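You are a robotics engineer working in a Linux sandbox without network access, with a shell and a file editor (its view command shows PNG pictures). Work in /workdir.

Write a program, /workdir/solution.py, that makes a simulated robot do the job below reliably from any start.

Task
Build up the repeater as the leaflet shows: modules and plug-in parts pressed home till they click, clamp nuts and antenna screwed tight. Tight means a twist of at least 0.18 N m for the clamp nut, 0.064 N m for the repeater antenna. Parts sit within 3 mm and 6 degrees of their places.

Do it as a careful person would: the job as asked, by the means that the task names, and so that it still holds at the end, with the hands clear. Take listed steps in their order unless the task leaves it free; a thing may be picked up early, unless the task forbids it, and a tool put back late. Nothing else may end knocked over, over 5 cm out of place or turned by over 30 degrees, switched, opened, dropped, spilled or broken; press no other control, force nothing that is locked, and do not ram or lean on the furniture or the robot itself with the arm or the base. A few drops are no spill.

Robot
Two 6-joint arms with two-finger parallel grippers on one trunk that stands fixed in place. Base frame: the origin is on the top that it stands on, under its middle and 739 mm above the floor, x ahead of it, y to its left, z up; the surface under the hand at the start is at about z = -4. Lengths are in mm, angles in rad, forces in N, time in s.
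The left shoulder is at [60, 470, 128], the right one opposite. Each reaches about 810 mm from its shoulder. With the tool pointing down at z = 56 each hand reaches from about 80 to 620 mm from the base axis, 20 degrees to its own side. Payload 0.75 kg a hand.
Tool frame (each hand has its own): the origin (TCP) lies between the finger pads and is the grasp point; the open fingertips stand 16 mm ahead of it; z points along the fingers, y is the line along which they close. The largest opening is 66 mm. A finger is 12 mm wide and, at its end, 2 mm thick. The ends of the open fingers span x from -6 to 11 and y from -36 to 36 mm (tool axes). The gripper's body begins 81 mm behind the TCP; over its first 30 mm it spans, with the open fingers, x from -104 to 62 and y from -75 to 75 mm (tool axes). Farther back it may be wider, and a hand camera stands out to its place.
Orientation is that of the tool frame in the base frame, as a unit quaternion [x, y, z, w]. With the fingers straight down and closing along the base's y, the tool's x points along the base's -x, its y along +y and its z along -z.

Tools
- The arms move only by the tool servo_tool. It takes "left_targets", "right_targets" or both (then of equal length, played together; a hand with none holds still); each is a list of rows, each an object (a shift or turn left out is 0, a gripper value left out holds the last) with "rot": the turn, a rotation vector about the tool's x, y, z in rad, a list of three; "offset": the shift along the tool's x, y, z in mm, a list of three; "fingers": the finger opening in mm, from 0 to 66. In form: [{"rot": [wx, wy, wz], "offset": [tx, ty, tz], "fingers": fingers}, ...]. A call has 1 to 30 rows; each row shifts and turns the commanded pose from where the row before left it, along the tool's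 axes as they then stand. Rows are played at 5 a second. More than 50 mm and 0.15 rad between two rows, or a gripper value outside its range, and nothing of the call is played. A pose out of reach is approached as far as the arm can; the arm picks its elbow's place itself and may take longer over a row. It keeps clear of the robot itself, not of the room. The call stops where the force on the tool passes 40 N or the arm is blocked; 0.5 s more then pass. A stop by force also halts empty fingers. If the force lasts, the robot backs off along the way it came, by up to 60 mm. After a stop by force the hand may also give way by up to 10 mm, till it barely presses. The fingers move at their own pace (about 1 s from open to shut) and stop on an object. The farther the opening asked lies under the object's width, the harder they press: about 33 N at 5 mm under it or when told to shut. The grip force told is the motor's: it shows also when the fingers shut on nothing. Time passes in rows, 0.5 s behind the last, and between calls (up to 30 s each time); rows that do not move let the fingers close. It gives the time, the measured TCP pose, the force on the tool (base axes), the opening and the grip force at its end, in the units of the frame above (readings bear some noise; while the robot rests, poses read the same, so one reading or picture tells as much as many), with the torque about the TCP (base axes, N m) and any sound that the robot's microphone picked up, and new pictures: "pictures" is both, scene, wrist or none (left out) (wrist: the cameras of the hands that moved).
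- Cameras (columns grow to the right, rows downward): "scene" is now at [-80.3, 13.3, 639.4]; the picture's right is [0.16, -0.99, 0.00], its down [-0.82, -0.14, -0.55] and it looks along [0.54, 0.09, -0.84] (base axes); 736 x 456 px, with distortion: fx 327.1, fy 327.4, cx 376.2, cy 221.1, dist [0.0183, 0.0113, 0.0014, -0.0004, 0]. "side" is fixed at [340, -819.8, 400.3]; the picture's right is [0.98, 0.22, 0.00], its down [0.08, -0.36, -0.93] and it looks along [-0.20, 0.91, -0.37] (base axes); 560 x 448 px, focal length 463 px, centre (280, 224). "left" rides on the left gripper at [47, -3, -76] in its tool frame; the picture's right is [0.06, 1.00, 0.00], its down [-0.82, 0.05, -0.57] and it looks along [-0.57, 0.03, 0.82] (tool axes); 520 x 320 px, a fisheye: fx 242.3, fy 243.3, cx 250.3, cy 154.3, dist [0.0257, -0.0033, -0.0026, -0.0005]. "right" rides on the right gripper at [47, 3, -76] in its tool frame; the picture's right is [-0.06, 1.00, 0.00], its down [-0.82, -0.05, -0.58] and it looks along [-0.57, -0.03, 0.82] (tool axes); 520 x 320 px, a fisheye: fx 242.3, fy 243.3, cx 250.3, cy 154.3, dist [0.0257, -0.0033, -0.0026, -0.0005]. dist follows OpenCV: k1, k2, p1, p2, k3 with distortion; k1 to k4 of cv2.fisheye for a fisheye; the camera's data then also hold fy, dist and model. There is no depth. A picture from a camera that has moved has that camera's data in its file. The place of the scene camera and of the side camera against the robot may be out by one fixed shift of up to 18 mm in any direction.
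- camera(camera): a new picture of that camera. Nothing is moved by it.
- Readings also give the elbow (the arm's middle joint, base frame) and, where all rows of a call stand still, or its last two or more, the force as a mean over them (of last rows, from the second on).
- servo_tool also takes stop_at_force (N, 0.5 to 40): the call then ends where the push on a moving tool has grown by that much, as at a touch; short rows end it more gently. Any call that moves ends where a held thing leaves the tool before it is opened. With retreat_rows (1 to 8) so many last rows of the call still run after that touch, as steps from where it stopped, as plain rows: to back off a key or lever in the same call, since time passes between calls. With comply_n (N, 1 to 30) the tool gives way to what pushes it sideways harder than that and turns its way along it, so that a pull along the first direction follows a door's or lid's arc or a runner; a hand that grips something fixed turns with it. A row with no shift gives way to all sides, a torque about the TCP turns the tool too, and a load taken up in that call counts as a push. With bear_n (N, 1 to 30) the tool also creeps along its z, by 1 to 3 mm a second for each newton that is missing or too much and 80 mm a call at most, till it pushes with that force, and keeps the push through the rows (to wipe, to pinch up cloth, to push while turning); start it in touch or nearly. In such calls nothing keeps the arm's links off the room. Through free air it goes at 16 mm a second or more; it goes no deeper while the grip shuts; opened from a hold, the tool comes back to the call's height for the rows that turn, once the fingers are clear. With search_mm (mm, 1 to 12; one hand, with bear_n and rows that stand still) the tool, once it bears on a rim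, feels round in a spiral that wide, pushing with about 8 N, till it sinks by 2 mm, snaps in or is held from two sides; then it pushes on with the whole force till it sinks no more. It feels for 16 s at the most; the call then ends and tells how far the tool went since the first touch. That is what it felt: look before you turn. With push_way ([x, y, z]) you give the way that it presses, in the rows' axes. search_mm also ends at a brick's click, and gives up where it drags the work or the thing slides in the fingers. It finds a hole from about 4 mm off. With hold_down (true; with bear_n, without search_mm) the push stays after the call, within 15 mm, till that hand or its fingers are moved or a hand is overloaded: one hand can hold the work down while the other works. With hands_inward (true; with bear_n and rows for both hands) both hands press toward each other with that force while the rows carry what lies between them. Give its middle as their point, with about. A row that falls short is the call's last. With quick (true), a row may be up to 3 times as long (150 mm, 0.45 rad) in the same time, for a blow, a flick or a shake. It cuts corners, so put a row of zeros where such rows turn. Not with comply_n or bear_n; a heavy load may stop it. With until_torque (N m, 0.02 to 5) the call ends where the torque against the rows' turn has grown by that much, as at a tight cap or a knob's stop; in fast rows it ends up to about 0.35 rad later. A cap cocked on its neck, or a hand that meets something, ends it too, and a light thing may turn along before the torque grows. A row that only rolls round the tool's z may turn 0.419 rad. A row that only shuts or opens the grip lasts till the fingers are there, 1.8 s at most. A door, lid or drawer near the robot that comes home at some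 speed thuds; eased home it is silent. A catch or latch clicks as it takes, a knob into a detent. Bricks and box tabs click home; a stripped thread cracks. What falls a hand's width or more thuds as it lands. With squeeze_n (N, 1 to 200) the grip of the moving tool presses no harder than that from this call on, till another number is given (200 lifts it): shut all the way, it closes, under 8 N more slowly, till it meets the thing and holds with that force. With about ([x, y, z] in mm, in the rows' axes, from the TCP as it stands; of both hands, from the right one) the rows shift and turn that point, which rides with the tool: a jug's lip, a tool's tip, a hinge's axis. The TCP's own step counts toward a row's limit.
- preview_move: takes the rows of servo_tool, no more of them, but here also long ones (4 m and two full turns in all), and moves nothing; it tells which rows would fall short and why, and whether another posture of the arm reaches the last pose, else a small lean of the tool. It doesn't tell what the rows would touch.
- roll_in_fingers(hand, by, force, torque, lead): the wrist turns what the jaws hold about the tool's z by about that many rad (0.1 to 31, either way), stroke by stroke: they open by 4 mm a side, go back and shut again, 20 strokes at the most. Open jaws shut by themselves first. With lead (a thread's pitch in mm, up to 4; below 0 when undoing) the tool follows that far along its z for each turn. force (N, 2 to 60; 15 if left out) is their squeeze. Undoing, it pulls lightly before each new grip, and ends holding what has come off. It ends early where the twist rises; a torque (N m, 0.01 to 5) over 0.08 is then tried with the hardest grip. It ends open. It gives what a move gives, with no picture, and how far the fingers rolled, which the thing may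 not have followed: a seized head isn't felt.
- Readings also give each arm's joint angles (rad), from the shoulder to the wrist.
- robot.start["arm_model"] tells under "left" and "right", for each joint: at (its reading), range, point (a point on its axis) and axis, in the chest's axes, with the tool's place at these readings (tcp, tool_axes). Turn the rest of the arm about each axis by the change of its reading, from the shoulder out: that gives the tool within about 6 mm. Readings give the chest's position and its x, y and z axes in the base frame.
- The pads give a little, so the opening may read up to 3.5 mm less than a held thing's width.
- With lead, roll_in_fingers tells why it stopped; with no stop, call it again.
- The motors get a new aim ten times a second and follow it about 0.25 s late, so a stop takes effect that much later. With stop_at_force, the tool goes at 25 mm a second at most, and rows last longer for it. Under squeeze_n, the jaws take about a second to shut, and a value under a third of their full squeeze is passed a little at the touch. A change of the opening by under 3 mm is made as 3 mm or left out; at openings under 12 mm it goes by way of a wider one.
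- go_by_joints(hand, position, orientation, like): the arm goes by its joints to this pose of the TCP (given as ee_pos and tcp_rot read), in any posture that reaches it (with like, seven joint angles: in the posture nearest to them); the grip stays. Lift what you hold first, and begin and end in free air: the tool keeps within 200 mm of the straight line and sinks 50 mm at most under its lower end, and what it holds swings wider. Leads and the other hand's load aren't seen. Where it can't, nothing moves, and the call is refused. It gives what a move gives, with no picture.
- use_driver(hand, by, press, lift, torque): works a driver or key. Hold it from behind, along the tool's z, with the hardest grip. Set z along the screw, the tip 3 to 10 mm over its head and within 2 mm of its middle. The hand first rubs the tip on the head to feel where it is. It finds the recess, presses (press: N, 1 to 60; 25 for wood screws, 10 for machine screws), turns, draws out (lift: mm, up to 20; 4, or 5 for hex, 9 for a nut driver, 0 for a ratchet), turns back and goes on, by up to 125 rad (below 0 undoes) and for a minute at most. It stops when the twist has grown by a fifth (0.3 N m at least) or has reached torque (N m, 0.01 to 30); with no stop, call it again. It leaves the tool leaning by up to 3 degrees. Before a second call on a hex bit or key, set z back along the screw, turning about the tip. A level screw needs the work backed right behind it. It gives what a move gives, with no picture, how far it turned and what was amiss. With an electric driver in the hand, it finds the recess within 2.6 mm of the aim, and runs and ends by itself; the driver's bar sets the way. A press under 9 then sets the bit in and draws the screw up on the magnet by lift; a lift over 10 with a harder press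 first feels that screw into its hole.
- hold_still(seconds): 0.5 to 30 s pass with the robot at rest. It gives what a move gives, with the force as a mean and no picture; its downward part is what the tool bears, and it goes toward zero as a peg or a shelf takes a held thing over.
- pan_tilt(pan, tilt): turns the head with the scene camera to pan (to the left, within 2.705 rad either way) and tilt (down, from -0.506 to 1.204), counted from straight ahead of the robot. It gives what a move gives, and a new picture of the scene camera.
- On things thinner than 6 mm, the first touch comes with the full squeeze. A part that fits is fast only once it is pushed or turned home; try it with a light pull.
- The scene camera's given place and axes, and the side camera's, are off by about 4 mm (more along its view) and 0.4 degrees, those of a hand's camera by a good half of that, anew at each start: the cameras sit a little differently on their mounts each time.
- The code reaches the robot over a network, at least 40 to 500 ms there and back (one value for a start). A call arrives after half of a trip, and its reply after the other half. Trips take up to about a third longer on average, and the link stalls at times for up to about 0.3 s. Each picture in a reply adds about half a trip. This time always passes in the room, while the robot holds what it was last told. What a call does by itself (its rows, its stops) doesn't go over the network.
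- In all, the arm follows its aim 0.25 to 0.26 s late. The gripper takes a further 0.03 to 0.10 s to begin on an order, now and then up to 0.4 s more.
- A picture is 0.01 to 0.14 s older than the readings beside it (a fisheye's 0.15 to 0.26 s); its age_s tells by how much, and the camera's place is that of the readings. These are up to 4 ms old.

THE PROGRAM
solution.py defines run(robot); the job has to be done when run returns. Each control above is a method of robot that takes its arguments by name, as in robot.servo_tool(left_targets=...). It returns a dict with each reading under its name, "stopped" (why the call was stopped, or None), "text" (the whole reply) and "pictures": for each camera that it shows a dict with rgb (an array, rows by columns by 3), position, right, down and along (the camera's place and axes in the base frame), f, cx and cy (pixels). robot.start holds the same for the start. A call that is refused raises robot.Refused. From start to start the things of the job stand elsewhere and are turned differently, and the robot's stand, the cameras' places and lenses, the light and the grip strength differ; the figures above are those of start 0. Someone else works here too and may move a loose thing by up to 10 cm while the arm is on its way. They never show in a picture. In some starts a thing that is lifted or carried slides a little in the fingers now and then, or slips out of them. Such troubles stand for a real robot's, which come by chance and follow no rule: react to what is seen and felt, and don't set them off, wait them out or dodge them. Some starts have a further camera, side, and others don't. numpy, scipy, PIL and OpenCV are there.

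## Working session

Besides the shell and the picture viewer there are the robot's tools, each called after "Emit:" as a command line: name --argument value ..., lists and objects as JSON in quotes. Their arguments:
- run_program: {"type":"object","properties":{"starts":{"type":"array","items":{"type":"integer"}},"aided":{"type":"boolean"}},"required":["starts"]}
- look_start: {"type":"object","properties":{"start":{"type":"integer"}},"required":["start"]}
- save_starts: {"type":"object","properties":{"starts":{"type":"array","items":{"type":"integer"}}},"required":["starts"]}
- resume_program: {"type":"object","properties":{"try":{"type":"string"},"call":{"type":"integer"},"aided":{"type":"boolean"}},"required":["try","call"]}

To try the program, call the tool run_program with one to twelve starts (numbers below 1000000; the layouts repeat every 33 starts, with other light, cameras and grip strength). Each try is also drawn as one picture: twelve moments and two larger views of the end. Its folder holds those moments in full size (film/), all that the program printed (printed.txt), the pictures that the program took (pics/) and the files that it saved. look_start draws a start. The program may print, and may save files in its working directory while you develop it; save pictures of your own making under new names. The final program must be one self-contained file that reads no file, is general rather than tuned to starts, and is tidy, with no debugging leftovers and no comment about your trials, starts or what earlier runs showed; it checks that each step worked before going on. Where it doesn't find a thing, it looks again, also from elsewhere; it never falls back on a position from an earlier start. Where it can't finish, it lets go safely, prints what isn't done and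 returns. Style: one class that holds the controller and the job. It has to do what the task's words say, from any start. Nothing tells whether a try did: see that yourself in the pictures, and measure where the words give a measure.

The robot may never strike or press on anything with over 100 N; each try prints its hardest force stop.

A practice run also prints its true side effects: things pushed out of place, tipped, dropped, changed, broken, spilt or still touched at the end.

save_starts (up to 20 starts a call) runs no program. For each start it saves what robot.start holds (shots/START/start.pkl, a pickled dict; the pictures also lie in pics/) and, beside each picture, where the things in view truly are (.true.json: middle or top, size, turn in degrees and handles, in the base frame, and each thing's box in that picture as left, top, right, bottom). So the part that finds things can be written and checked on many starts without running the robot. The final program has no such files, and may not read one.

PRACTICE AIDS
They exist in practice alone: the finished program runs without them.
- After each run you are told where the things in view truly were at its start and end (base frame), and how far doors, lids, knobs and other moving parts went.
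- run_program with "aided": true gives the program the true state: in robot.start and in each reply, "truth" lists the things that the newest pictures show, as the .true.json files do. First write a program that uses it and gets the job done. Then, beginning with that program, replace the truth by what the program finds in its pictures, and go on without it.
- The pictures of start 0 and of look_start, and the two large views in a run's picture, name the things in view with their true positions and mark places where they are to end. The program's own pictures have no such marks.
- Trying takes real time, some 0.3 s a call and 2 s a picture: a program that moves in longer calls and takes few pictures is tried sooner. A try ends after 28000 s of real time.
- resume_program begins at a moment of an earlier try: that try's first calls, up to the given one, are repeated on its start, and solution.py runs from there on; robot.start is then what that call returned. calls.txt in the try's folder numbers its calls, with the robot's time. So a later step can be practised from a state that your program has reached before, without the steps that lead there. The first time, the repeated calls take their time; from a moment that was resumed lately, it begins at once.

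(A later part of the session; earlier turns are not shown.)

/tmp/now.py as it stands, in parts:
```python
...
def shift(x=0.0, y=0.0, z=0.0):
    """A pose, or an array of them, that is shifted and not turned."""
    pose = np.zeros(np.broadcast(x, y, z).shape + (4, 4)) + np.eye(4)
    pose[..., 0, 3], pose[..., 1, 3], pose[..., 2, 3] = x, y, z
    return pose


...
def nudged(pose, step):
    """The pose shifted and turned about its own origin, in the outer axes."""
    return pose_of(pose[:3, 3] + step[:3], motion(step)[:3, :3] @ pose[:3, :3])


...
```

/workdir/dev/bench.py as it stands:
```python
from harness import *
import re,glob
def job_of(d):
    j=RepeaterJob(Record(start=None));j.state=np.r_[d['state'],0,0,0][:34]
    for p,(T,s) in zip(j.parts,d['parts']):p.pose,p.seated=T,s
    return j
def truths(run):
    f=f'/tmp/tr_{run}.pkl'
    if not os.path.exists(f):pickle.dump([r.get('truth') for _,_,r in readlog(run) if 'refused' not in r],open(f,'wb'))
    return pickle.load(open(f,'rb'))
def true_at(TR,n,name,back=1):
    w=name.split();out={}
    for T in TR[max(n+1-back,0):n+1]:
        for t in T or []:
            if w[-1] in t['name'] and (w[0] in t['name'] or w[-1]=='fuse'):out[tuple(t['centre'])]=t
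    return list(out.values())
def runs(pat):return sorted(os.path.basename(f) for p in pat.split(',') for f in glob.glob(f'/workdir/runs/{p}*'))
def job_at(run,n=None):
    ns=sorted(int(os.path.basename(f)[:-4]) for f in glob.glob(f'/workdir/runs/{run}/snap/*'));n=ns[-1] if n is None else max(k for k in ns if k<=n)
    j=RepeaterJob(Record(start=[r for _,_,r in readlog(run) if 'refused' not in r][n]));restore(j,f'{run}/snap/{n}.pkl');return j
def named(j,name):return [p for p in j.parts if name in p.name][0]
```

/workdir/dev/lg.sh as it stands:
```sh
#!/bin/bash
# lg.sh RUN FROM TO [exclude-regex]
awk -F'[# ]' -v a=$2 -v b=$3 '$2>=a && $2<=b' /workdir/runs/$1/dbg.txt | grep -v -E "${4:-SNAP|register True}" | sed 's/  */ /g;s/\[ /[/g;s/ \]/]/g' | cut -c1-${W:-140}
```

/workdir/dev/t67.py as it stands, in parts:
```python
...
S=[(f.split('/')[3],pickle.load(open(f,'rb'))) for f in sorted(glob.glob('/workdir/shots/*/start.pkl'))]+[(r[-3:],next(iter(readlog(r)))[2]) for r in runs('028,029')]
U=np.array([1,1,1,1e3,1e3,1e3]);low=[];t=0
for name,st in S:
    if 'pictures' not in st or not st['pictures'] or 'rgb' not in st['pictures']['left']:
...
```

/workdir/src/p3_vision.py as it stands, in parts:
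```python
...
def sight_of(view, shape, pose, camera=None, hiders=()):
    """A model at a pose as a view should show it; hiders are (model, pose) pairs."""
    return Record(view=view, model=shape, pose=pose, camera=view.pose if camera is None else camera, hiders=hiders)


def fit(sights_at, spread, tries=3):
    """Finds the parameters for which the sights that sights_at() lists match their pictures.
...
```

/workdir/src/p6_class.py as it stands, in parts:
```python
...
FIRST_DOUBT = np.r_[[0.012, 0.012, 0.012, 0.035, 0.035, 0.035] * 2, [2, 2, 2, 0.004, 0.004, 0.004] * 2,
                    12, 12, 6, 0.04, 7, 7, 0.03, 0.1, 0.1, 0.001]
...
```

```bash
cd /workdir/dev; sed -i "s/if 'pictures' not in st or.*/if int(name)>99:/; s/for name,st in S:/for name,st in S[40:]:/" t67.py; python t67.py; python - <<'EOF'
from ed import *
S('''            result = fit(lambda x: [sight_of(view, fingers, np.eye(4), nudged(mount, x))], FIRST_DOUBT[own])
            if result.share > 0.6:
                self.state[own], self.doubt[own, own] = result.x, result.cov
''','''            result, mount = max(((fit(lambda x: [sight_of(view, fingers, np.eye(4), nudged(mount, x))], FIRST_DOUBT[own], 4), mount)
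                                 for mount in self.mounts[hand] @ shift(z=np.arange(-9, 13, 3))),
                                key=lambda pair: pair[0].share - 0.004 * pair[0].strain ** 2)
            if result.share > 0.6:
                self.mounts[hand], self.state[own], self.doubt[own, own] = mount, result.x, result.cov
''')
S("            mount = self.mounts[hand] = inverse","            self.mounts[hand] = inverse")
EOF
W=170 ./lg.sh 029_start250 650 690 'SNAP|found|SEARCH'; W=170 ./lg.sh 029_start250 815 925 'SNAP|found|SEARCH|register| grip ' | head -50;python cr.py 8 200 70+ 029_start250:key:660:680 029_start250:key:745:760
```

```text
249 left 0.69 [-1.2 -0.6  1.4  3.9  2.1 -9.3] 0.93 [-3.3  1.8  8.5 -1.7  0.3  0.4]
250 left 0.79 [ 1.2  0.3 -0.3 -1.9  0.7  2.2] 0.79 [ 1.2  0.3 -0.3 -1.9  0.7  2.2]
250 right 0.79 [-0.4 -0.7  4.2 -0.3 -0.1 -0.9] 0.78 [-0.4 -0.8  4.3 -0.3 -0.1 -1. ]
[0.78 0.79 0.81 0.82 0.82 0.83 0.83 0.83] 36 0.13027947478824192
#652 1617 register True [0.62, 0.84, 0.0, 0.0, 0.0, 0.0] [8.0, 103.0, 0.0, 0.0, 0.0, 0.0] [0.1 -0.2 -0.2 -0.1 -0.1 -0.] [-0.3 0.7 -0.2 -0.1 -0.3 0.]
#652 1617 inspect plan key right 0.89 False [390. -70. 31.] [0. 0. 1.] [0.97]
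#654 1628 register True [0.0, 0.86, 0.0, 0.0, 0.0, 0.64] [0.0, 89.0, 0.0, 0.0, 0.0, 2.0] [-1.1 0.4 0.9 0.2 -0. -0.] [-0.1 0.7 -0.1 0.1 0.1 0.1]
#654 1628 inspect plan key right 0.90 True [390. -69. 31.] [0. 0. 1.] [0.97, 0.96]
#654 1628 PLAN plan key right w9 c0.9 g0.3 45>45 seat
#655 1634 approach 0.88/22 [365.9 -53.4 -55.4 -0.2 -0.5 -179.8]
#658 1640 fingers 0 -> 7.7 off [0.8 -0.3 0.4] moved [0.4 -0.4 0.4] 33.5
#659 1642 grip 0.70/26 [0.5 -0.1 0.8 0.1 -0.6 0.2]
#661 1650 register True [0.08, 0.0, 0.73, 0.74, 0.38, 0.67] [8.0, 0.0, 34.0, 37.0, 5.0, 2.0] [-1. 0.3 -0.3 -0. 0.1 0.1] [-0.3 1. -0.1 0. 0.1 0.1]
#661 1650 grip 0.77/26 [0.5 -0.6 0.9 -0.2 -0.7 0.1]
#661 1650 host 0.38/5 [0.3 0.2 -0. -0. 0. -0.]
#662 1652 register True [0.0, 0.0, 0.63, 0.76, 0.47, 0.5] [0.0, 0.0, 18.0, 44.0, 8.0, 2.0] [-0.5 0.1 -0.3 -0. 0.1 0.] [-0.4 1.1 0. 0. 0.1 0.1]
#662 1652 grip 0.74/26 [0.4 -0.6 1.4 -0.1 -0.8 0.1]
#662 1652 host 0.52/8 [0.1 0. -0. -0. 0. -0.]
#665 1657 register True-few [0.0, 0.0, 0.57, 0.77, 0.71, 0.45] [0.0, 0.0, 13.0, 45.0, 10.0, 2.0] [-0.8 0.3 -0.2 -0. 0.1 0.1] [-0.5 1.3 0.1 -0. 0.1 0.1]
#665 1657 grip 0.75/26 [0.6 -0.5 2. 0.2 -1.1 0.1]
#665 1657 host 0.65/10 [0.4 -0.5 -0.1 -0. 0. -0.1]
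#665 1657 miss [-0.8 2. 7.7 0.1 0.4 -0.6] [-2. -3.2 10.2] out aim [0. 0.] lag [-0.5 1.6 4.9]
#670 1664 register True [0.0, 0.0, 0.52, 0.68, 0.8, 0.25] [0.0, 0.0, 13.0, 45.0, 11.0, 1.0] [-0.2 0.1 -0.4 -0. 0. -0.] [-0.4 1.4 0.1 -0. 0.2 0.1]
#670 1664 grip 0.76/26 [0.8 -0.5 2.4 0.1 -0.8 -0.1]
#670 1664 miss [-1. -0.9 7.9 -0.2 1. -0.6] [-2.2 -3.5 10.8] out aim [0. 0.] lag [-1.3 0.5 5.5]
#675 1671 register True [0.0, 0.0, 0.51, 0.76, 0.79, 0.4] [0.0, 0.0, 13.0, 46.0, 13.0, 2.0] [-0.2 0. -0.3 -0. 0. 0.] [-0.5 1.4 0.2 -0. 0.2 0.1]
#675 1671 grip 0.74/26 [0.8 -0.6 2.3 0.1 -1.1 -0.]
#675 1671 miss [0.9 1. 7.8 0. 0.2 -0.3] [1.8 1.3 10.8] out aim [0.8 0.] lag [-0.6 1.8 5.6]
#680 1678 register True [0.0, 0.0, 0.52, 0.7, 0.75, 0.5] [0.0, 0.0, 13.0, 46.0, 13.0, 2.0] [-0.3 0.1 -0. -0. 0. 0.] [-0.5 1.5 0.2 -0. 0.2 0.1]
#680 1678 grip 0.75/27 [1. -0.6 2.3 0.2 -1.6 0.]
#680 1678 host 0.68/14 [-0.2 -0.1 0. -0. -0. -0.1]
#680 1678 miss [2.1 1. 7.8 0.1 0.3 0.1] [-0.5 -1. 9.8] out aim [1. -0.5] lag [0.1 2.9 5.5]
#685 1685 register True-few [0.0, 0.0, 0.61, 0.74, 0.74, 0.37] [0.0, 0.0, 15.0, 46.0, 7.0, 2.0] [-0.2 0.1 0.2 0. -0. 0.] [-0.5 1.5 0.2 -0.1 0.2 0.1]
#685 1685 grip 0.75/27 [1. -0.6 2.2 0.2 -1.7 0.]
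#685 1685 host 0.68/8 [-0.1 0.1 0. 0. -0. 0.]
#685 1685 miss [-1.8 -0. 7.9 0. 0.7 -0.2] [0.9 1.9 11.5] out aim [-1.2 0.2] lag [-0.3 1.9 5.6]
#690 1692 register True [0.0, 0.0, 0.59, 0.71, 0.65, 0.49] [0.0, 0.0, 13.0, 46.0, 11.0, 2.0] [0. -0. -0. -0. 0. -0.] [-0.6 1.6 0.3 -0.1 0.2 0.1]
#690 1692 SLID 0.74/27 [1.3 -0.5 3.3 0.4 -1.3 -0.5]
#690 1692 miss [0.2 0.8 9. 0.3 1.1 -0.7] [2.6 1.3 9.4] out aim [0.8 -0.5] lag [-0.2 3.1 5.8]
#816 1894 host 0.65/8 [0. -0.2 -0. -0. 0. -0.]
#816 1894 miss [0.1 -2.2 8.6 -0.3 -0.1 0.5] [-0.2 -1.4 11.2] out aim [-0.2 -2.] lag [-1. 3.1 5.3]
#818 1897 MISHAP plan key it does not go in
#819 1898 CALL lay_down
#825 1912 fingers 21 -> 20.9 off [-0.1 0.2 -0.1] moved [0.4 -0.1 0.] 0.0
#830 1932 inspect plan key left 0.88 True [20. -236. 9.] [1. -0. -0.] [0.88]
#830 1932 NOPLAN plan key
#830 1932 CALL plan_drag
#830 1932 way left [-0.5 -30. 0.] [-0. 0. -1.]
#831 1936 approach 0.75/29 [-19.4 -222.3 -62.5 -127.9 0.3 -126.5]
#832 1937 drag [-0.5 0.3 0.] [0.6 -1.6 4.4]
#833 1939 drag [-0.6 0. -0.3] [0.7 -1.4 4.4]
#834 1940 drag [-0.7 0.2 2.2] [-0.1 4.5 17.3]
#835 1943 drag [1. 1.2 2.3] [-0.2 10.3 11.8]
#836 1944 drag [0.5 1.3 -0.5] [0. -0.7 -7.]
#837 1948 inspect plan key left 0.86 True [49. -235. 10.] [1. 0. -0.] [0.86]
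#837 1948 NOPLAN plan key
#837 1948 CALL plan_drag
#837 1948 way left [9.8 -28.4 0.] [-0. 0. -1.]
#838 1952 approach 0.78/31 [9.6 -220.8 -61.7 126.9 0.5 127.2]
#839 1953 drag [-0.8 0.5 -0.2] [-0.1 -1.7 2.6]
#840 1955 drag [-0.3 0.2 -0.7] [1. -0.9 3.2]
#841 1956 drag [-0.4 0. 1.5] [-0.7 4.1 11.1]
#842 1959 drag [-1.3 0.4 1.4] [-1.7 9.8 9.]
#843 1960 drag [1.4 -1. -0.1] [0.3 -1.8 -5.8]
#844 1963 inspect plan key left 0.89 True [77. -225. 9.] [1. 0. 0.] [0.89]
#844 1963 NOPLAN plan key
#844 1963 CALL plan_drag
#844 1963 way left [9.8 -28.4 0.] [-0. 0. -1.]
#845 1967 approach 0.80/32 [38. -210.6 -62.1 126.8 0.2 126.9]
#846 1969 drag [0.1 0.8 0.4] [0.1 -1.1 3.8]
#847 1970 drag [0.9 0.7 0.1] [-0.2 -1.4 3.9]
#848 1972 drag [1. 0.1 1.9] [-0.8 4.9 13.1]
#849 1974 drag [-1.4 0.2 2.] [-2.2 10. 8.8]
#850 1976 drag [2.1 -1.5 -0.8] [-0.3 -1.8 -5.6]
#851 1978 inspect plan key left 0.88 True [105. -217. 9.] [1. 0. 0.] [0.88]
#851 1978 NOPLAN plan key
#851 1978 CALL plan_drag
#851 1978 way left [-0.5 -30. 0.] [-0. 0. -1.]
#852 1982 approach 0.79/32 [66.4 -201.1 -62.7 126.8 -0.4 126.8]
#853 1984 drag [0.5 0.8 -0.9] [-0.4 -2. 4.5]
#854 1985 drag [0.6 -0. 0.2] [-0.5 -1.4 4.]
#855 1986 drag [0.4 0.4 1.6] [-1. 3.6 9.5]
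#856 1989 drag [1.3 0.8 1.6] [-0.4 10.6 7.4]
#857 1990 drag [1.1 -1.6 -0.] [0.5 -1.6 -5.9]
#858 1993 inspect plan key left 0.84 True [134. -216. 9.] [1. -0. -0.] [0.84]
#858 1993 NOPLAN plan key
#858 1993 CALL plan_drag
#858 1993 way left [-0.5 -30. 0.] [-0. 0. -1.]
#859 1996 approach 0.78/33 [95.9 -200.5 -62.1 127.2 -0. 127.]
11
```

View /workdir/v/a.png

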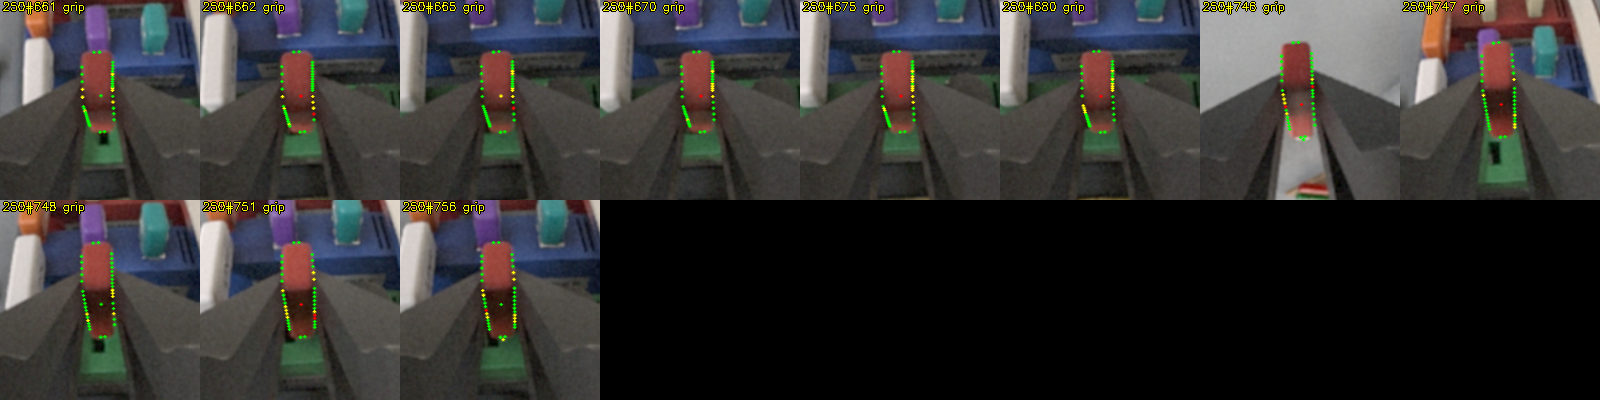

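```bash
cd /workdir && wc -l src/*
```

```text
    15 src/p0_head.py
    84 src/p1_geometry.py
   126 src/p2_arm.py
   364 src/p3_vision.py
    60 src/p4_things.py
   170 src/p5_kit.py
   248 src/p5b_find.py
   346 src/p6_class.py
   154 src/p6b_search.py
   123 src/p7_plan.py
   298 src/p8_handle.py
   103 src/p9_job.py
  2091 total
```

```bash
cd /workdir && cat src/p8_handle.py src/p9_job.py
```

```text
    # ------------------------------------------------------------ handling

    def check_grip(self, hand):
        """Finds in the last picture how the held part sits in the fingers. A single unclear picture is passed over."""
        part, tool = self.held, self.tool(hand)
        view = make_view(self.reading["pictures"][hand])
        view.pose, view.leniency = tool @ nudged(self.mounts[hand], self.state[MOUNTS[hand]]), 0.5
        result, slid = find_grip(view, part, tool, self.grips, max(self.shares[-2:]))
        self.shares.append(result.share)
        if max(self.shares[-2:]) < 0.4 or self.opening(hand) < 3:
            raise RuntimeError("it is not seen in the fingers")
        if result.share >= 0.4:
            # The outline of the dark knob tells little of its distance.
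            pose = plumbed(view, part, result.pose, tool @ self.grips[0]) if part.kind == "knob" else result.pose
            self.grip = inverse(tool) @ pose
            if slid:
                self.grips[1:] = *self.grips[1:][-1:], self.grip
        part.pose = tool @ self.grip

    def approach(self, part, hand, pose, opening):
        """Takes the tool to a pose near the part, and finds the part anew from there."""
        self.travel(hand, joints_for(hand, pose), fingers=opening, pictures="wrist")
        view = self.last_view(hand)
        view.leniency = 0.4
        result = refit([view], part, part.pose, RESTING * 1.5, self.hiders(part))
        if result.found[0] < 0.5 * result.sought[0] - 3:
            raise RuntimeError("it is not where it was")
        if result.share > 0.5 and result.sought[0] > 10:
            part.pose = result.pose

    def pick(self, part, move):
        """Takes the part up. Grasps like this one count as a little worse from now on, so that a new attempt differs."""
        hand, grasps = move.hand, part.grasps
        alike = (grasps.poses[:, :3, 2] @ (part.twins @ move.grasp)[:, :3, 2].T).max(1) > 0.96
        grasps.costs = grasps.costs + 0.6 * (alike & (grasps.widths == move.width))
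        self.approach(part, hand, part.pose @ move.grasp @ shift(z=-STANDOFF), OPEN)
        goal = part.pose @ move.grasp
        self.glide(hand, goal @ shift(z=-STANDOFF + 8), 3, fingers=min(move.width + PICK_GAPE, OPEN))
        self.trim(hand)
        self.glide(hand, goal, 6, 2)
        self.settle(hand)
        self.fingers(hand, 0)
        if abs(self.opening(hand) - move.width + 1) > 4:
            raise RuntimeError("the fingers did not close on it")
        grip = inverse(self.tool(hand)) @ part.pose
        grip[1, 3] -= place(grip, move.grasp[:3, 3])[1]
        self.held, self.grip = part, grip @ inverse(move.twin)
        self.grips, self.shares = [self.grip], [0.72]
        self.glide(hand, shift(z=part.lift) @ goal, 8, 2, pictures="wrist")
        self.check_grip(hand)

    def let_go(self, hand, gape):
        """Opens the fingers by the gape and draws them back."""
        self.relax(hand, 1.0)
        part, self.held = self.held, None
        part.pose = self.tool(hand) @ self.grip
        self.fingers(hand, min(self.opening(hand) + gape + 1, OPEN))

    def put(self, part, hand, pose):
        self.travel(hand, joints_for(hand, shift(z=25) @ pose @ inverse(self.grip)), pictures="wrist")
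        self.check_grip(hand)
        self.check_room(hand, pose)
        goal = pose @ inverse(self.grip)
        self.glide(hand, shift(z=7) @ goal, 6)
        self.trim(hand)
        self.glide(hand, shift(z=-1.5) @ goal, 3)
        self.let_go(hand, PICK_GAPE)
        part.pose = pose
        self.glide(hand, goal @ shift(z=-STANDOFF), 8)

    def lay_down(self, part, hand):
        """Sets the held part on the table, as low as its grip allows."""
        rests = turn("y", np.pi + np.arange(-75, 76, 3) * DEG) @ self.grip
        rests[:, :3, 3] -= place(rests, part.middle)
        rests[:, 2, 3] -= place(rests, part.balls[:, :3])[..., 2].min(1)
        stops = self.stops_for(part, rests)
        joints = joints_for(hand, np.array([stops, shift(z=40) @ stops, stops @ inverse(self.grip) @ shift(z=-STANDOFF) @ self.grip])
                            @ inverse(self.grip))
        cost = (20 * place(stops, part.middle)[:, 2] / part.size.max() + 0.01 * rows_for(joints[0] - self.joints(hand))
                + 20 * np.maximum(0.2 - joint_room(joints).min(0), 0))
        order, bodies = np.argsort(cost), self.bodies(part)
        order = order[joint_room(joints[:, order]).min(0) > -0.05]
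        for batch in np.array_split(order, len(order) // 100 + 1):
            good = batch[self.room_at(hand, joints[0, batch], min(self.opening(hand) + PICK_GAPE, OPEN), bodies) > -0.5]
            if len(good):
                return self.put(part, hand, stops[good[0]])
        raise RuntimeError("there is no room to set it down")

    def drag(self, part):
        """Drags a part that can't be gripped into the open, with the fingertips on its top."""
        touch, planned = self.plan_drag(part), part.pose
        hand, push = touch.hand, 15 if part.size.max() > 100 else 6
        self.approach(part, hand, shift(z=30) @ touch.pose, touch.width)
        start = shift(*place(part.pose, part.middle)[:2] - place(planned, part.middle)[:2]) @ touch.pose
        self.glide(hand, shift(z=12) @ start, 4)
        self.trim(hand)
        self.glide(hand, shift(z=3) @ start, 3)
        self.glide(hand, start, 2, 3, push=push)
        self.glide(hand, shift(*touch.way) @ start, 4, 2, push=push)
        if self.lag(hand)[2] > -4:
            part.pose = shift(*(touch.way + self.lag(hand)[:3])[:2]) @ part.pose
        self.glide(hand, shift(*touch.way + 30 * EZ) @ start, 8)

    def find_seat(self, part, hand):
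        """The part's seat, as the last picture shows it from where the hand is reckoned to be."""
        view = self.last_view(hand)
        self.register(view)
        seat = self.camera_of(view, self.state) @ inverse(view.pose) @ self.chassis() @ part.seat
        if self.held:
            self.check_grip(hand)
        hosts = [host for host in self.parts[:4] if host.seated and part.kind in PLUGS
                 and abs(host.seat[0, 3] - part.seat[0, 3]) < 30]
        if hosts:
            spread = [0.8, 0.8, 0.4, 0.003, 0.003, 0.006]
            found = [refit([view], host, seat @ inverse(part.seat) @ host.seat, spread, self.hiders(host)).pose
                     @ inverse(host.seat) @ part.seat for host in hosts]
            seat = nudged(seat, np.mean([difference(pose, seat) for pose in found], 0))
        return seat

    def landing(self, part, hand, rim):
        """By the last picture: the seat, where the held part is from it, how high it stands and whether it is in."""
        seat = self.find_seat(part, hand)
        tool = inverse(seat) @ self.tool(hand)
        miss = step_of(tool @ self.grip)
        height = miss[2] + abs(miss[[4, 3]]) @ part.size[:2] / 2
        if part.kind in TORQUES:
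            entered = norm(miss[:2]) < 2.6 and -3 < miss[2] - part.proud < 1.8
        else:
            entered = height < max(rim - 3.2, part.proud + 2.3) and norm(miss[:2]) < 5
        return Record(seat=seat, miss=miss[:3], height=height, entered=entered)

    def hover(self, part, hand):
        """Brings the held part over its seat, and gives that."""
        seat = self.chassis() @ part.seat
        self.check_room(hand, shift(z=part.lift - 15) @ seat)
        self.travel(hand, joints_for(hand, shift(z=part.lift) @ seat @ inverse(self.grip)), pictures="wrist")
        seat = self.find_seat(part, hand)
        self.check_room(hand, shift(z=part.depth + 5) @ seat)
        self.glide(hand, shift(z=part.depth + 11) @ seat @ inverse(self.grip), 8, 2, pictures="wrist")
        self.trim(hand)
        return self.find_seat(part, hand)

    def check_room(self, hand, pose):
        """Makes sure that the hand can bring the held part, as that sits in the fingers now, to a pose."""
        tool = pose @ inverse(self.grip)
        room = clearance(balls_at(tool, np.r_[HAND_BALLS, finger_balls(self.opening(hand))]), self.bodies())
        if room < -2.5 or joint_room(joints_for(hand, tool)) < -0.08:
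            raise RuntimeError("it has slid too far in the fingers")

    def check_hold(self, part, hand, seat):
        """Makes sure that the part is held well enough to be seated."""
        self.check_room(hand, seat @ shift(z=part.proud))
        if clearance(np.r_[FINGER_TIP - 2 * EZ, 0][None], [(part.model, self.grip)]) > 0:
            raise RuntimeError("it hangs by its edge")

    def insert(self, part, hand):
        """Lowers the held part into its seat. Where it lands on the rim, the next likeliest place is tried."""
        seat, rim, dip = self.hover(part, hand), part.depth, 2 if part.kind in TORQUES else 6
        offsets, bias = np.stack(np.mgrid[-7:7.1:0.25, -7:7.1:0.25], -1), np.zeros(2)
        chances = (3 + norm(offsets) ** 2 / 2 + 1.2 * (offsets @ self.grip[1, :2]) ** 2) ** -2
        for _ in range(14):
            self.check_hold(part, hand, seat)
            aim = offsets.reshape(-1, 2)[ndimage.gaussian_filter(chances, 3).argmax()]
            above, near, down = seat @ shift(*aim - bias, rim + np.array([4, 3 - dip, -dip])) @ inverse(self.grip)
            self.glide(hand, above, 2)
            if part.kind == "knob":
                self.feel(hand)
            else:
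                self.glide(hand, near, 1.2)
                self.glide(hand, down, 1, 2, push=7 if part.kind in PLUGS else 1, pictures="wrist")
            bias += 0.6 * (np.clip(self.lag(hand)[:3] @ seat[:3, :2], -2.5, 2.5) - bias)
            landing = self.landing(part, hand, rim)
            if landing.entered and part.kind in PLUGS:
                self.push_home(hand, shift(z=-landing.miss[2]) @ self.tool(hand), 13, 31)
                if not self.clicked:
                    self.relax(hand, 6, pictures="wrist")
                    landing = self.landing(part, hand, rim)
            # The tall key would tip over if it were let go before it clicks.
            if self.clicked or (landing.entered and (part.kind != "key" or landing.miss[2] < 2.5)):
                break
            seat, rim = landing.seat, np.clip(landing.height, rim, part.depth + (0 if part.kind == "module" else 3))
            chances *= 1 - 0.85 * np.exp(-(norm(offsets - landing.miss[:2]) / 1.1) ** 4)
            chances *= 1 - 0.3 * np.exp(-norm(offsets - aim) ** 2)
            self.relax(hand)
            self.glide(hand, shift(z=8) @ self.tool(hand), 3)
        else:
            raise RuntimeError("it does not go in")
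        if part.kind not in PLUGS:
            self.glide(hand, landing.seat @ shift(*landing.miss[:2], part.proud) @ inverse(self.grip), 1.5, 2,
                       push=6 if part.kind == "module" else 2)
            if self.lag(hand)[2] > 7:
                raise RuntimeError("it does not go in")
        self.let_go(hand, SEAT_GAPE + 1)
        self.check_seat(part, hand)

    def feel(self, hand):
        """Lowers the held part lightly, and feels round till it sinks."""
        self.command("servo_tool", **{f"{hand}_targets": [{}] * 3}, bear_n=4, search_mm=3.5,
                     push_way=(-self.tool(hand)[2, :3]).tolist())
        self.take_aim(hand)
        self.relax(hand, 5, pictures="wrist")

    def push_home(self, hand, pose, push, hardest):
        """Pushes down toward a tool pose, harder whenever it stalls, till there is a click; gives the height left."""
        height, limit = (self.tool(hand) - pose)[2, 3], min(hardest, 32)
        while not self.clicked and height > -4 and push < hardest and norm(self.reading[f"{hand}_contact_force"]) < limit:
            self.glide(hand, shift(z=max(height - 2, 0)) @ pose, 2, 3, push=push)
            height, before = (self.tool(hand) - pose)[2, 3], height
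            push += 5 if before - height < 1.5 else 2
        return height

    def check_seat(self, part, hand):
        """Draws the open hand back, and looks whether the part stands in its seat."""
        self.glide(hand, leaned(hand, self.tool(hand) @ shift(z=-STANDOFF)), 6, 2, pictures="wrist")
        view = self.last_view(hand)
        view.leniency = 0.5
        self.register(view)
        sway = 1.5 + part.tilt * 6
        result = refit([view], part, part.pose, np.array([sway, sway, 3, part.tilt / 2, part.tilt / 2, 0.02]), self.hiders(part), 3)
        part.pose = result.pose
        if not self.clicked and not (result.share > 0.45 and self.in_seat(part)):
            raise RuntimeError("it does not stand in its seat")

    def in_seat(self, part):
        """Whether the part stands in its seat, if not yet home."""
        pose = max(inverse(self.chassis() @ part.seat) @ part.pose @ part.twins, key=lambda pose: pose[0, 0])
        foot, turned = place(pose, (part.top - part.size[2]) * EZ), step_of(pose)[3:]
        return norm(foot[:2]) < 4.5 and -5 < pose[2, 3] < part.proud + 5 and norm(turned[:2]) < part.tilt and abs(turned[2]) < 0.25

    def press(self, part):
        """Presses a part that stands in its seat home with the shut fingertips."""
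        seat = self.chassis() @ part.seat
        touch = self.plan_touch(part, seat, place(seat, min(part.top, 60) * EZ))
        if touch is None:
            raise RuntimeError("no hand can press it")
        self.travel(touch.hand, joints_for(touch.hand, shift(z=30) @ touch.pose), fingers=0)
        self.glide(touch.hand, shift(z=part.proud + 1) @ touch.pose, 3)
        height = self.push_home(touch.hand, touch.pose, 6, 50)
        self.glide(touch.hand, shift(z=30) @ touch.pose, 8)
        if not self.clicked and not -4 < height < 1:
            raise RuntimeError("it does not click")

    def roll(self, hand, angle, **options):
        """Turns the tool about its own axis."""
        count = int(abs(angle) / 0.41) + 1
        self.aims[hand], self.goals[hand] = self.aims[hand] @ turn("z", angle), self.goals[hand] + (0, 0, 0, 0, 0, angle)
        self.command("servo_tool", **{f"{hand}_targets": [{"rot": [0, 0, angle / count]}] * count}, **options)

    def stroke(self, part, hand, pose, angle, push=0.0, **options):
        """Grips a part at a tool pose, turns it and goes back open; gives whether its twist ended the turn."""
        start = joints_for(hand, leaned(hand, pose))
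        self.relax(hand, goal=start)
        self.fingers(hand, 0)
        if abs(self.opening(hand) - part.grasps.widths[0]) > 3:
            raise RuntimeError("the fingers did not close on it")
        if push:
            self.relax(hand, push, self.goals[hand])
        self.roll(hand, angle, **options)
        stop = self.reading["stopped"]
        if push and not stop:
            self.relax(hand, goal=self.goals[hand])
        self.fingers(hand, part.size[0] + PICK_GAPE)
        if stop and "torque" not in stop:
            raise RuntimeError(stop)
        if stop:
            self.take_aim(hand)
        self.roll(hand, start[5] - self.goals[hand][5])
        return bool(stop)

    def screw(self, part):
        """Runs a part down its thread and tightens it."""
        hold = shift(z=max(part.top - 24, 3.5) + FINGER_TIP[2]) @ turn("y", np.pi)
        seat, torque = self.chassis() @ part.seat, TORQUES[part.kind]
        hand = min(HANDS, key=lambda hand: norm(seat[:3, 3] - SHOULDERS[hand]))
        start = turn("z", joints_for(hand, seat @ hold)[5] + STROKE / 2) @ shift(z=np.clip((part.pose - seat)[2, 3], 0, part.proud))
        above = leaned(hand, seat @ start @ hold @ shift(z=-STANDOFF))
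        self.travel(hand, joints_for(hand, above), fingers=part.size[0] + PICK_GAPE, pictures="wrist")
        seat = self.find_seat(part, hand)
        part.pose = seat @ start
        self.glide(hand, leaned(hand, part.pose @ hold), 6, 2)
        self.settle(hand)
        for count in range(14):
            grasp = part.pose @ hold @ shift(-part.size[0] / 10)
            if (self.stroke(part, hand, part.pose @ hold, STROKE, 3.0 * (count == 0), until_torque=0.6 * torque)
                    and any(self.stroke(part, hand, grasp, 1.0, until_torque=1.05 * torque) for _ in range(4))):
                break
            part.pose[2, 3] = max(part.pose[2, 3] - PITCH * STROKE / (2 * np.pi), seat[2, 3])
        else:
            raise RuntimeError("it does not get tight")
        # A stop turns the hand back a little, so the last strokes go on till the pads slip.
        for _ in range(3):
            self.stroke(part, hand, grasp, 0.6)
        reckoned = part.pose[2, 3]
        self.check_seat(part, hand)
        if min(reckoned, part.pose[2, 3]) > seat[2, 3] + 3.4:
            raise RuntimeError("it is tight before it is down")


    # ------------------------------------------------------------ the whole job

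    def back_off(self):
        """After a mishap: frees the busy hand, and sets down what it holds."""
        hand, part = self.busy, self.held
        if hand is None:
            return
        self.relax(hand)
        if part and self.opening(hand) < 3:
            part.pose, self.held = self.tool(hand) @ self.grip, None
            middle = place(part.pose, part.middle)
            part.pose[:3, 3] += on_top(middle[None], self.supports(part))[0] + 10 * EZ - middle
        elif part and self.clicked:
            self.let_go(hand, 0)
        close = self.room_at(hand, self.joints(hand), self.opening(hand), self.bodies()) < 10
        if self.held:
            if close:
                self.glide(hand, leaned(hand, shift(z=part.lift - 10) @ self.tool(hand)), 6)
            self.lay_down(part, hand)
        elif close:
            self.fingers(hand, min(self.opening(hand) + 4, OPEN))
            self.glide(hand, leaned(hand, self.tool(hand) @ shift(z=-STANDOFF)), 6)

    def uncover(self, part):
        """Sets loose parts that lie on this one, or on its trace, aside; gives whether there were any."""
        moved = False
        for other in self.parts:
            pose = part.trace if part.pose is None else part.pose
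            if other is part or other.seated or other.pose is None or pose is None:
                continue
            if part.pose is None and np.median(other.size) < 0.7 * np.median(part.size):
                continue
            if (clearance(balls_at(other.pose, other.balls), [(part.model, pose)]) < 12
                    and self.inspect(other, []) and (part.pose is None or lies_on(other, part))):
                move = self.plan(other, aside=True)
                if move:
                    self.pick(other, move)
                    self.put(other, move.hand, move.stop)
                    moved = True
        return moved

    def fetch(self, part):
        """Takes the part up so that it can be seated, if need be by way of the table; gives the hand."""
        for _ in range(7):
            move = self.plan(part)
            if move is None:
                self.drag(part)
                self.locate(part)
                continue
            self.pick(part, move)
            if move.stop is None:
                return move.hand
            self.put(part, move.hand, move.stop)
        raise RuntimeError("no grasp leads to its place")

    def install(self, part):
        """Takes a part from wherever it is to its seat and makes it fast."""
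        if not self.clicked:
            self.uncover(part)
            self.locate(part)
            if self.uncover(part):
                self.locate(part)
            if not self.in_seat(part):
                self.insert(part, self.fetch(part))
        if part.kind in TORQUES:
            self.screw(part)
        elif part.kind != "bar" and not self.clicked:
            self.press(part)
        part.pose, part.seated, self.clicked = self.chassis() @ part.seat, True, False

    def attempt(self, what, step, *arguments):
        """Does a step, and anew after each mishap; gives whether it got done."""
        for count in range(ATTEMPTS):
            try:
                if count:
                    self.back_off()
                step(*arguments)
                return True
            except (RuntimeError, ValueError, IndexError, cv2.error, self.robot.Refused) as trouble:
                print(f"{what}, attempt {count + 1}: {trouble}")
        return False

    def withdraw(self):
        self.back_off()
        self.park()

    def build(self):
        """Fits the parts in the leaflet's order, as far as it gets, and takes the hands away."""
        self.find_mounts()
        if self.attempt("looking round", self.take_stock):
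            for part in self.parts:
                if not self.attempt(part.name, self.install, part):
                    break
        if not self.attempt("withdrawing", self.withdraw):
            print("Not done: taking the hands away.")
        undone = [part.name for part in self.parts if not part.seated]
        print(f"Not done: {', '.join(undone)}." if undone else "The repeater is built up.")


def run(robot):
    RepeaterJob(robot).build()
```

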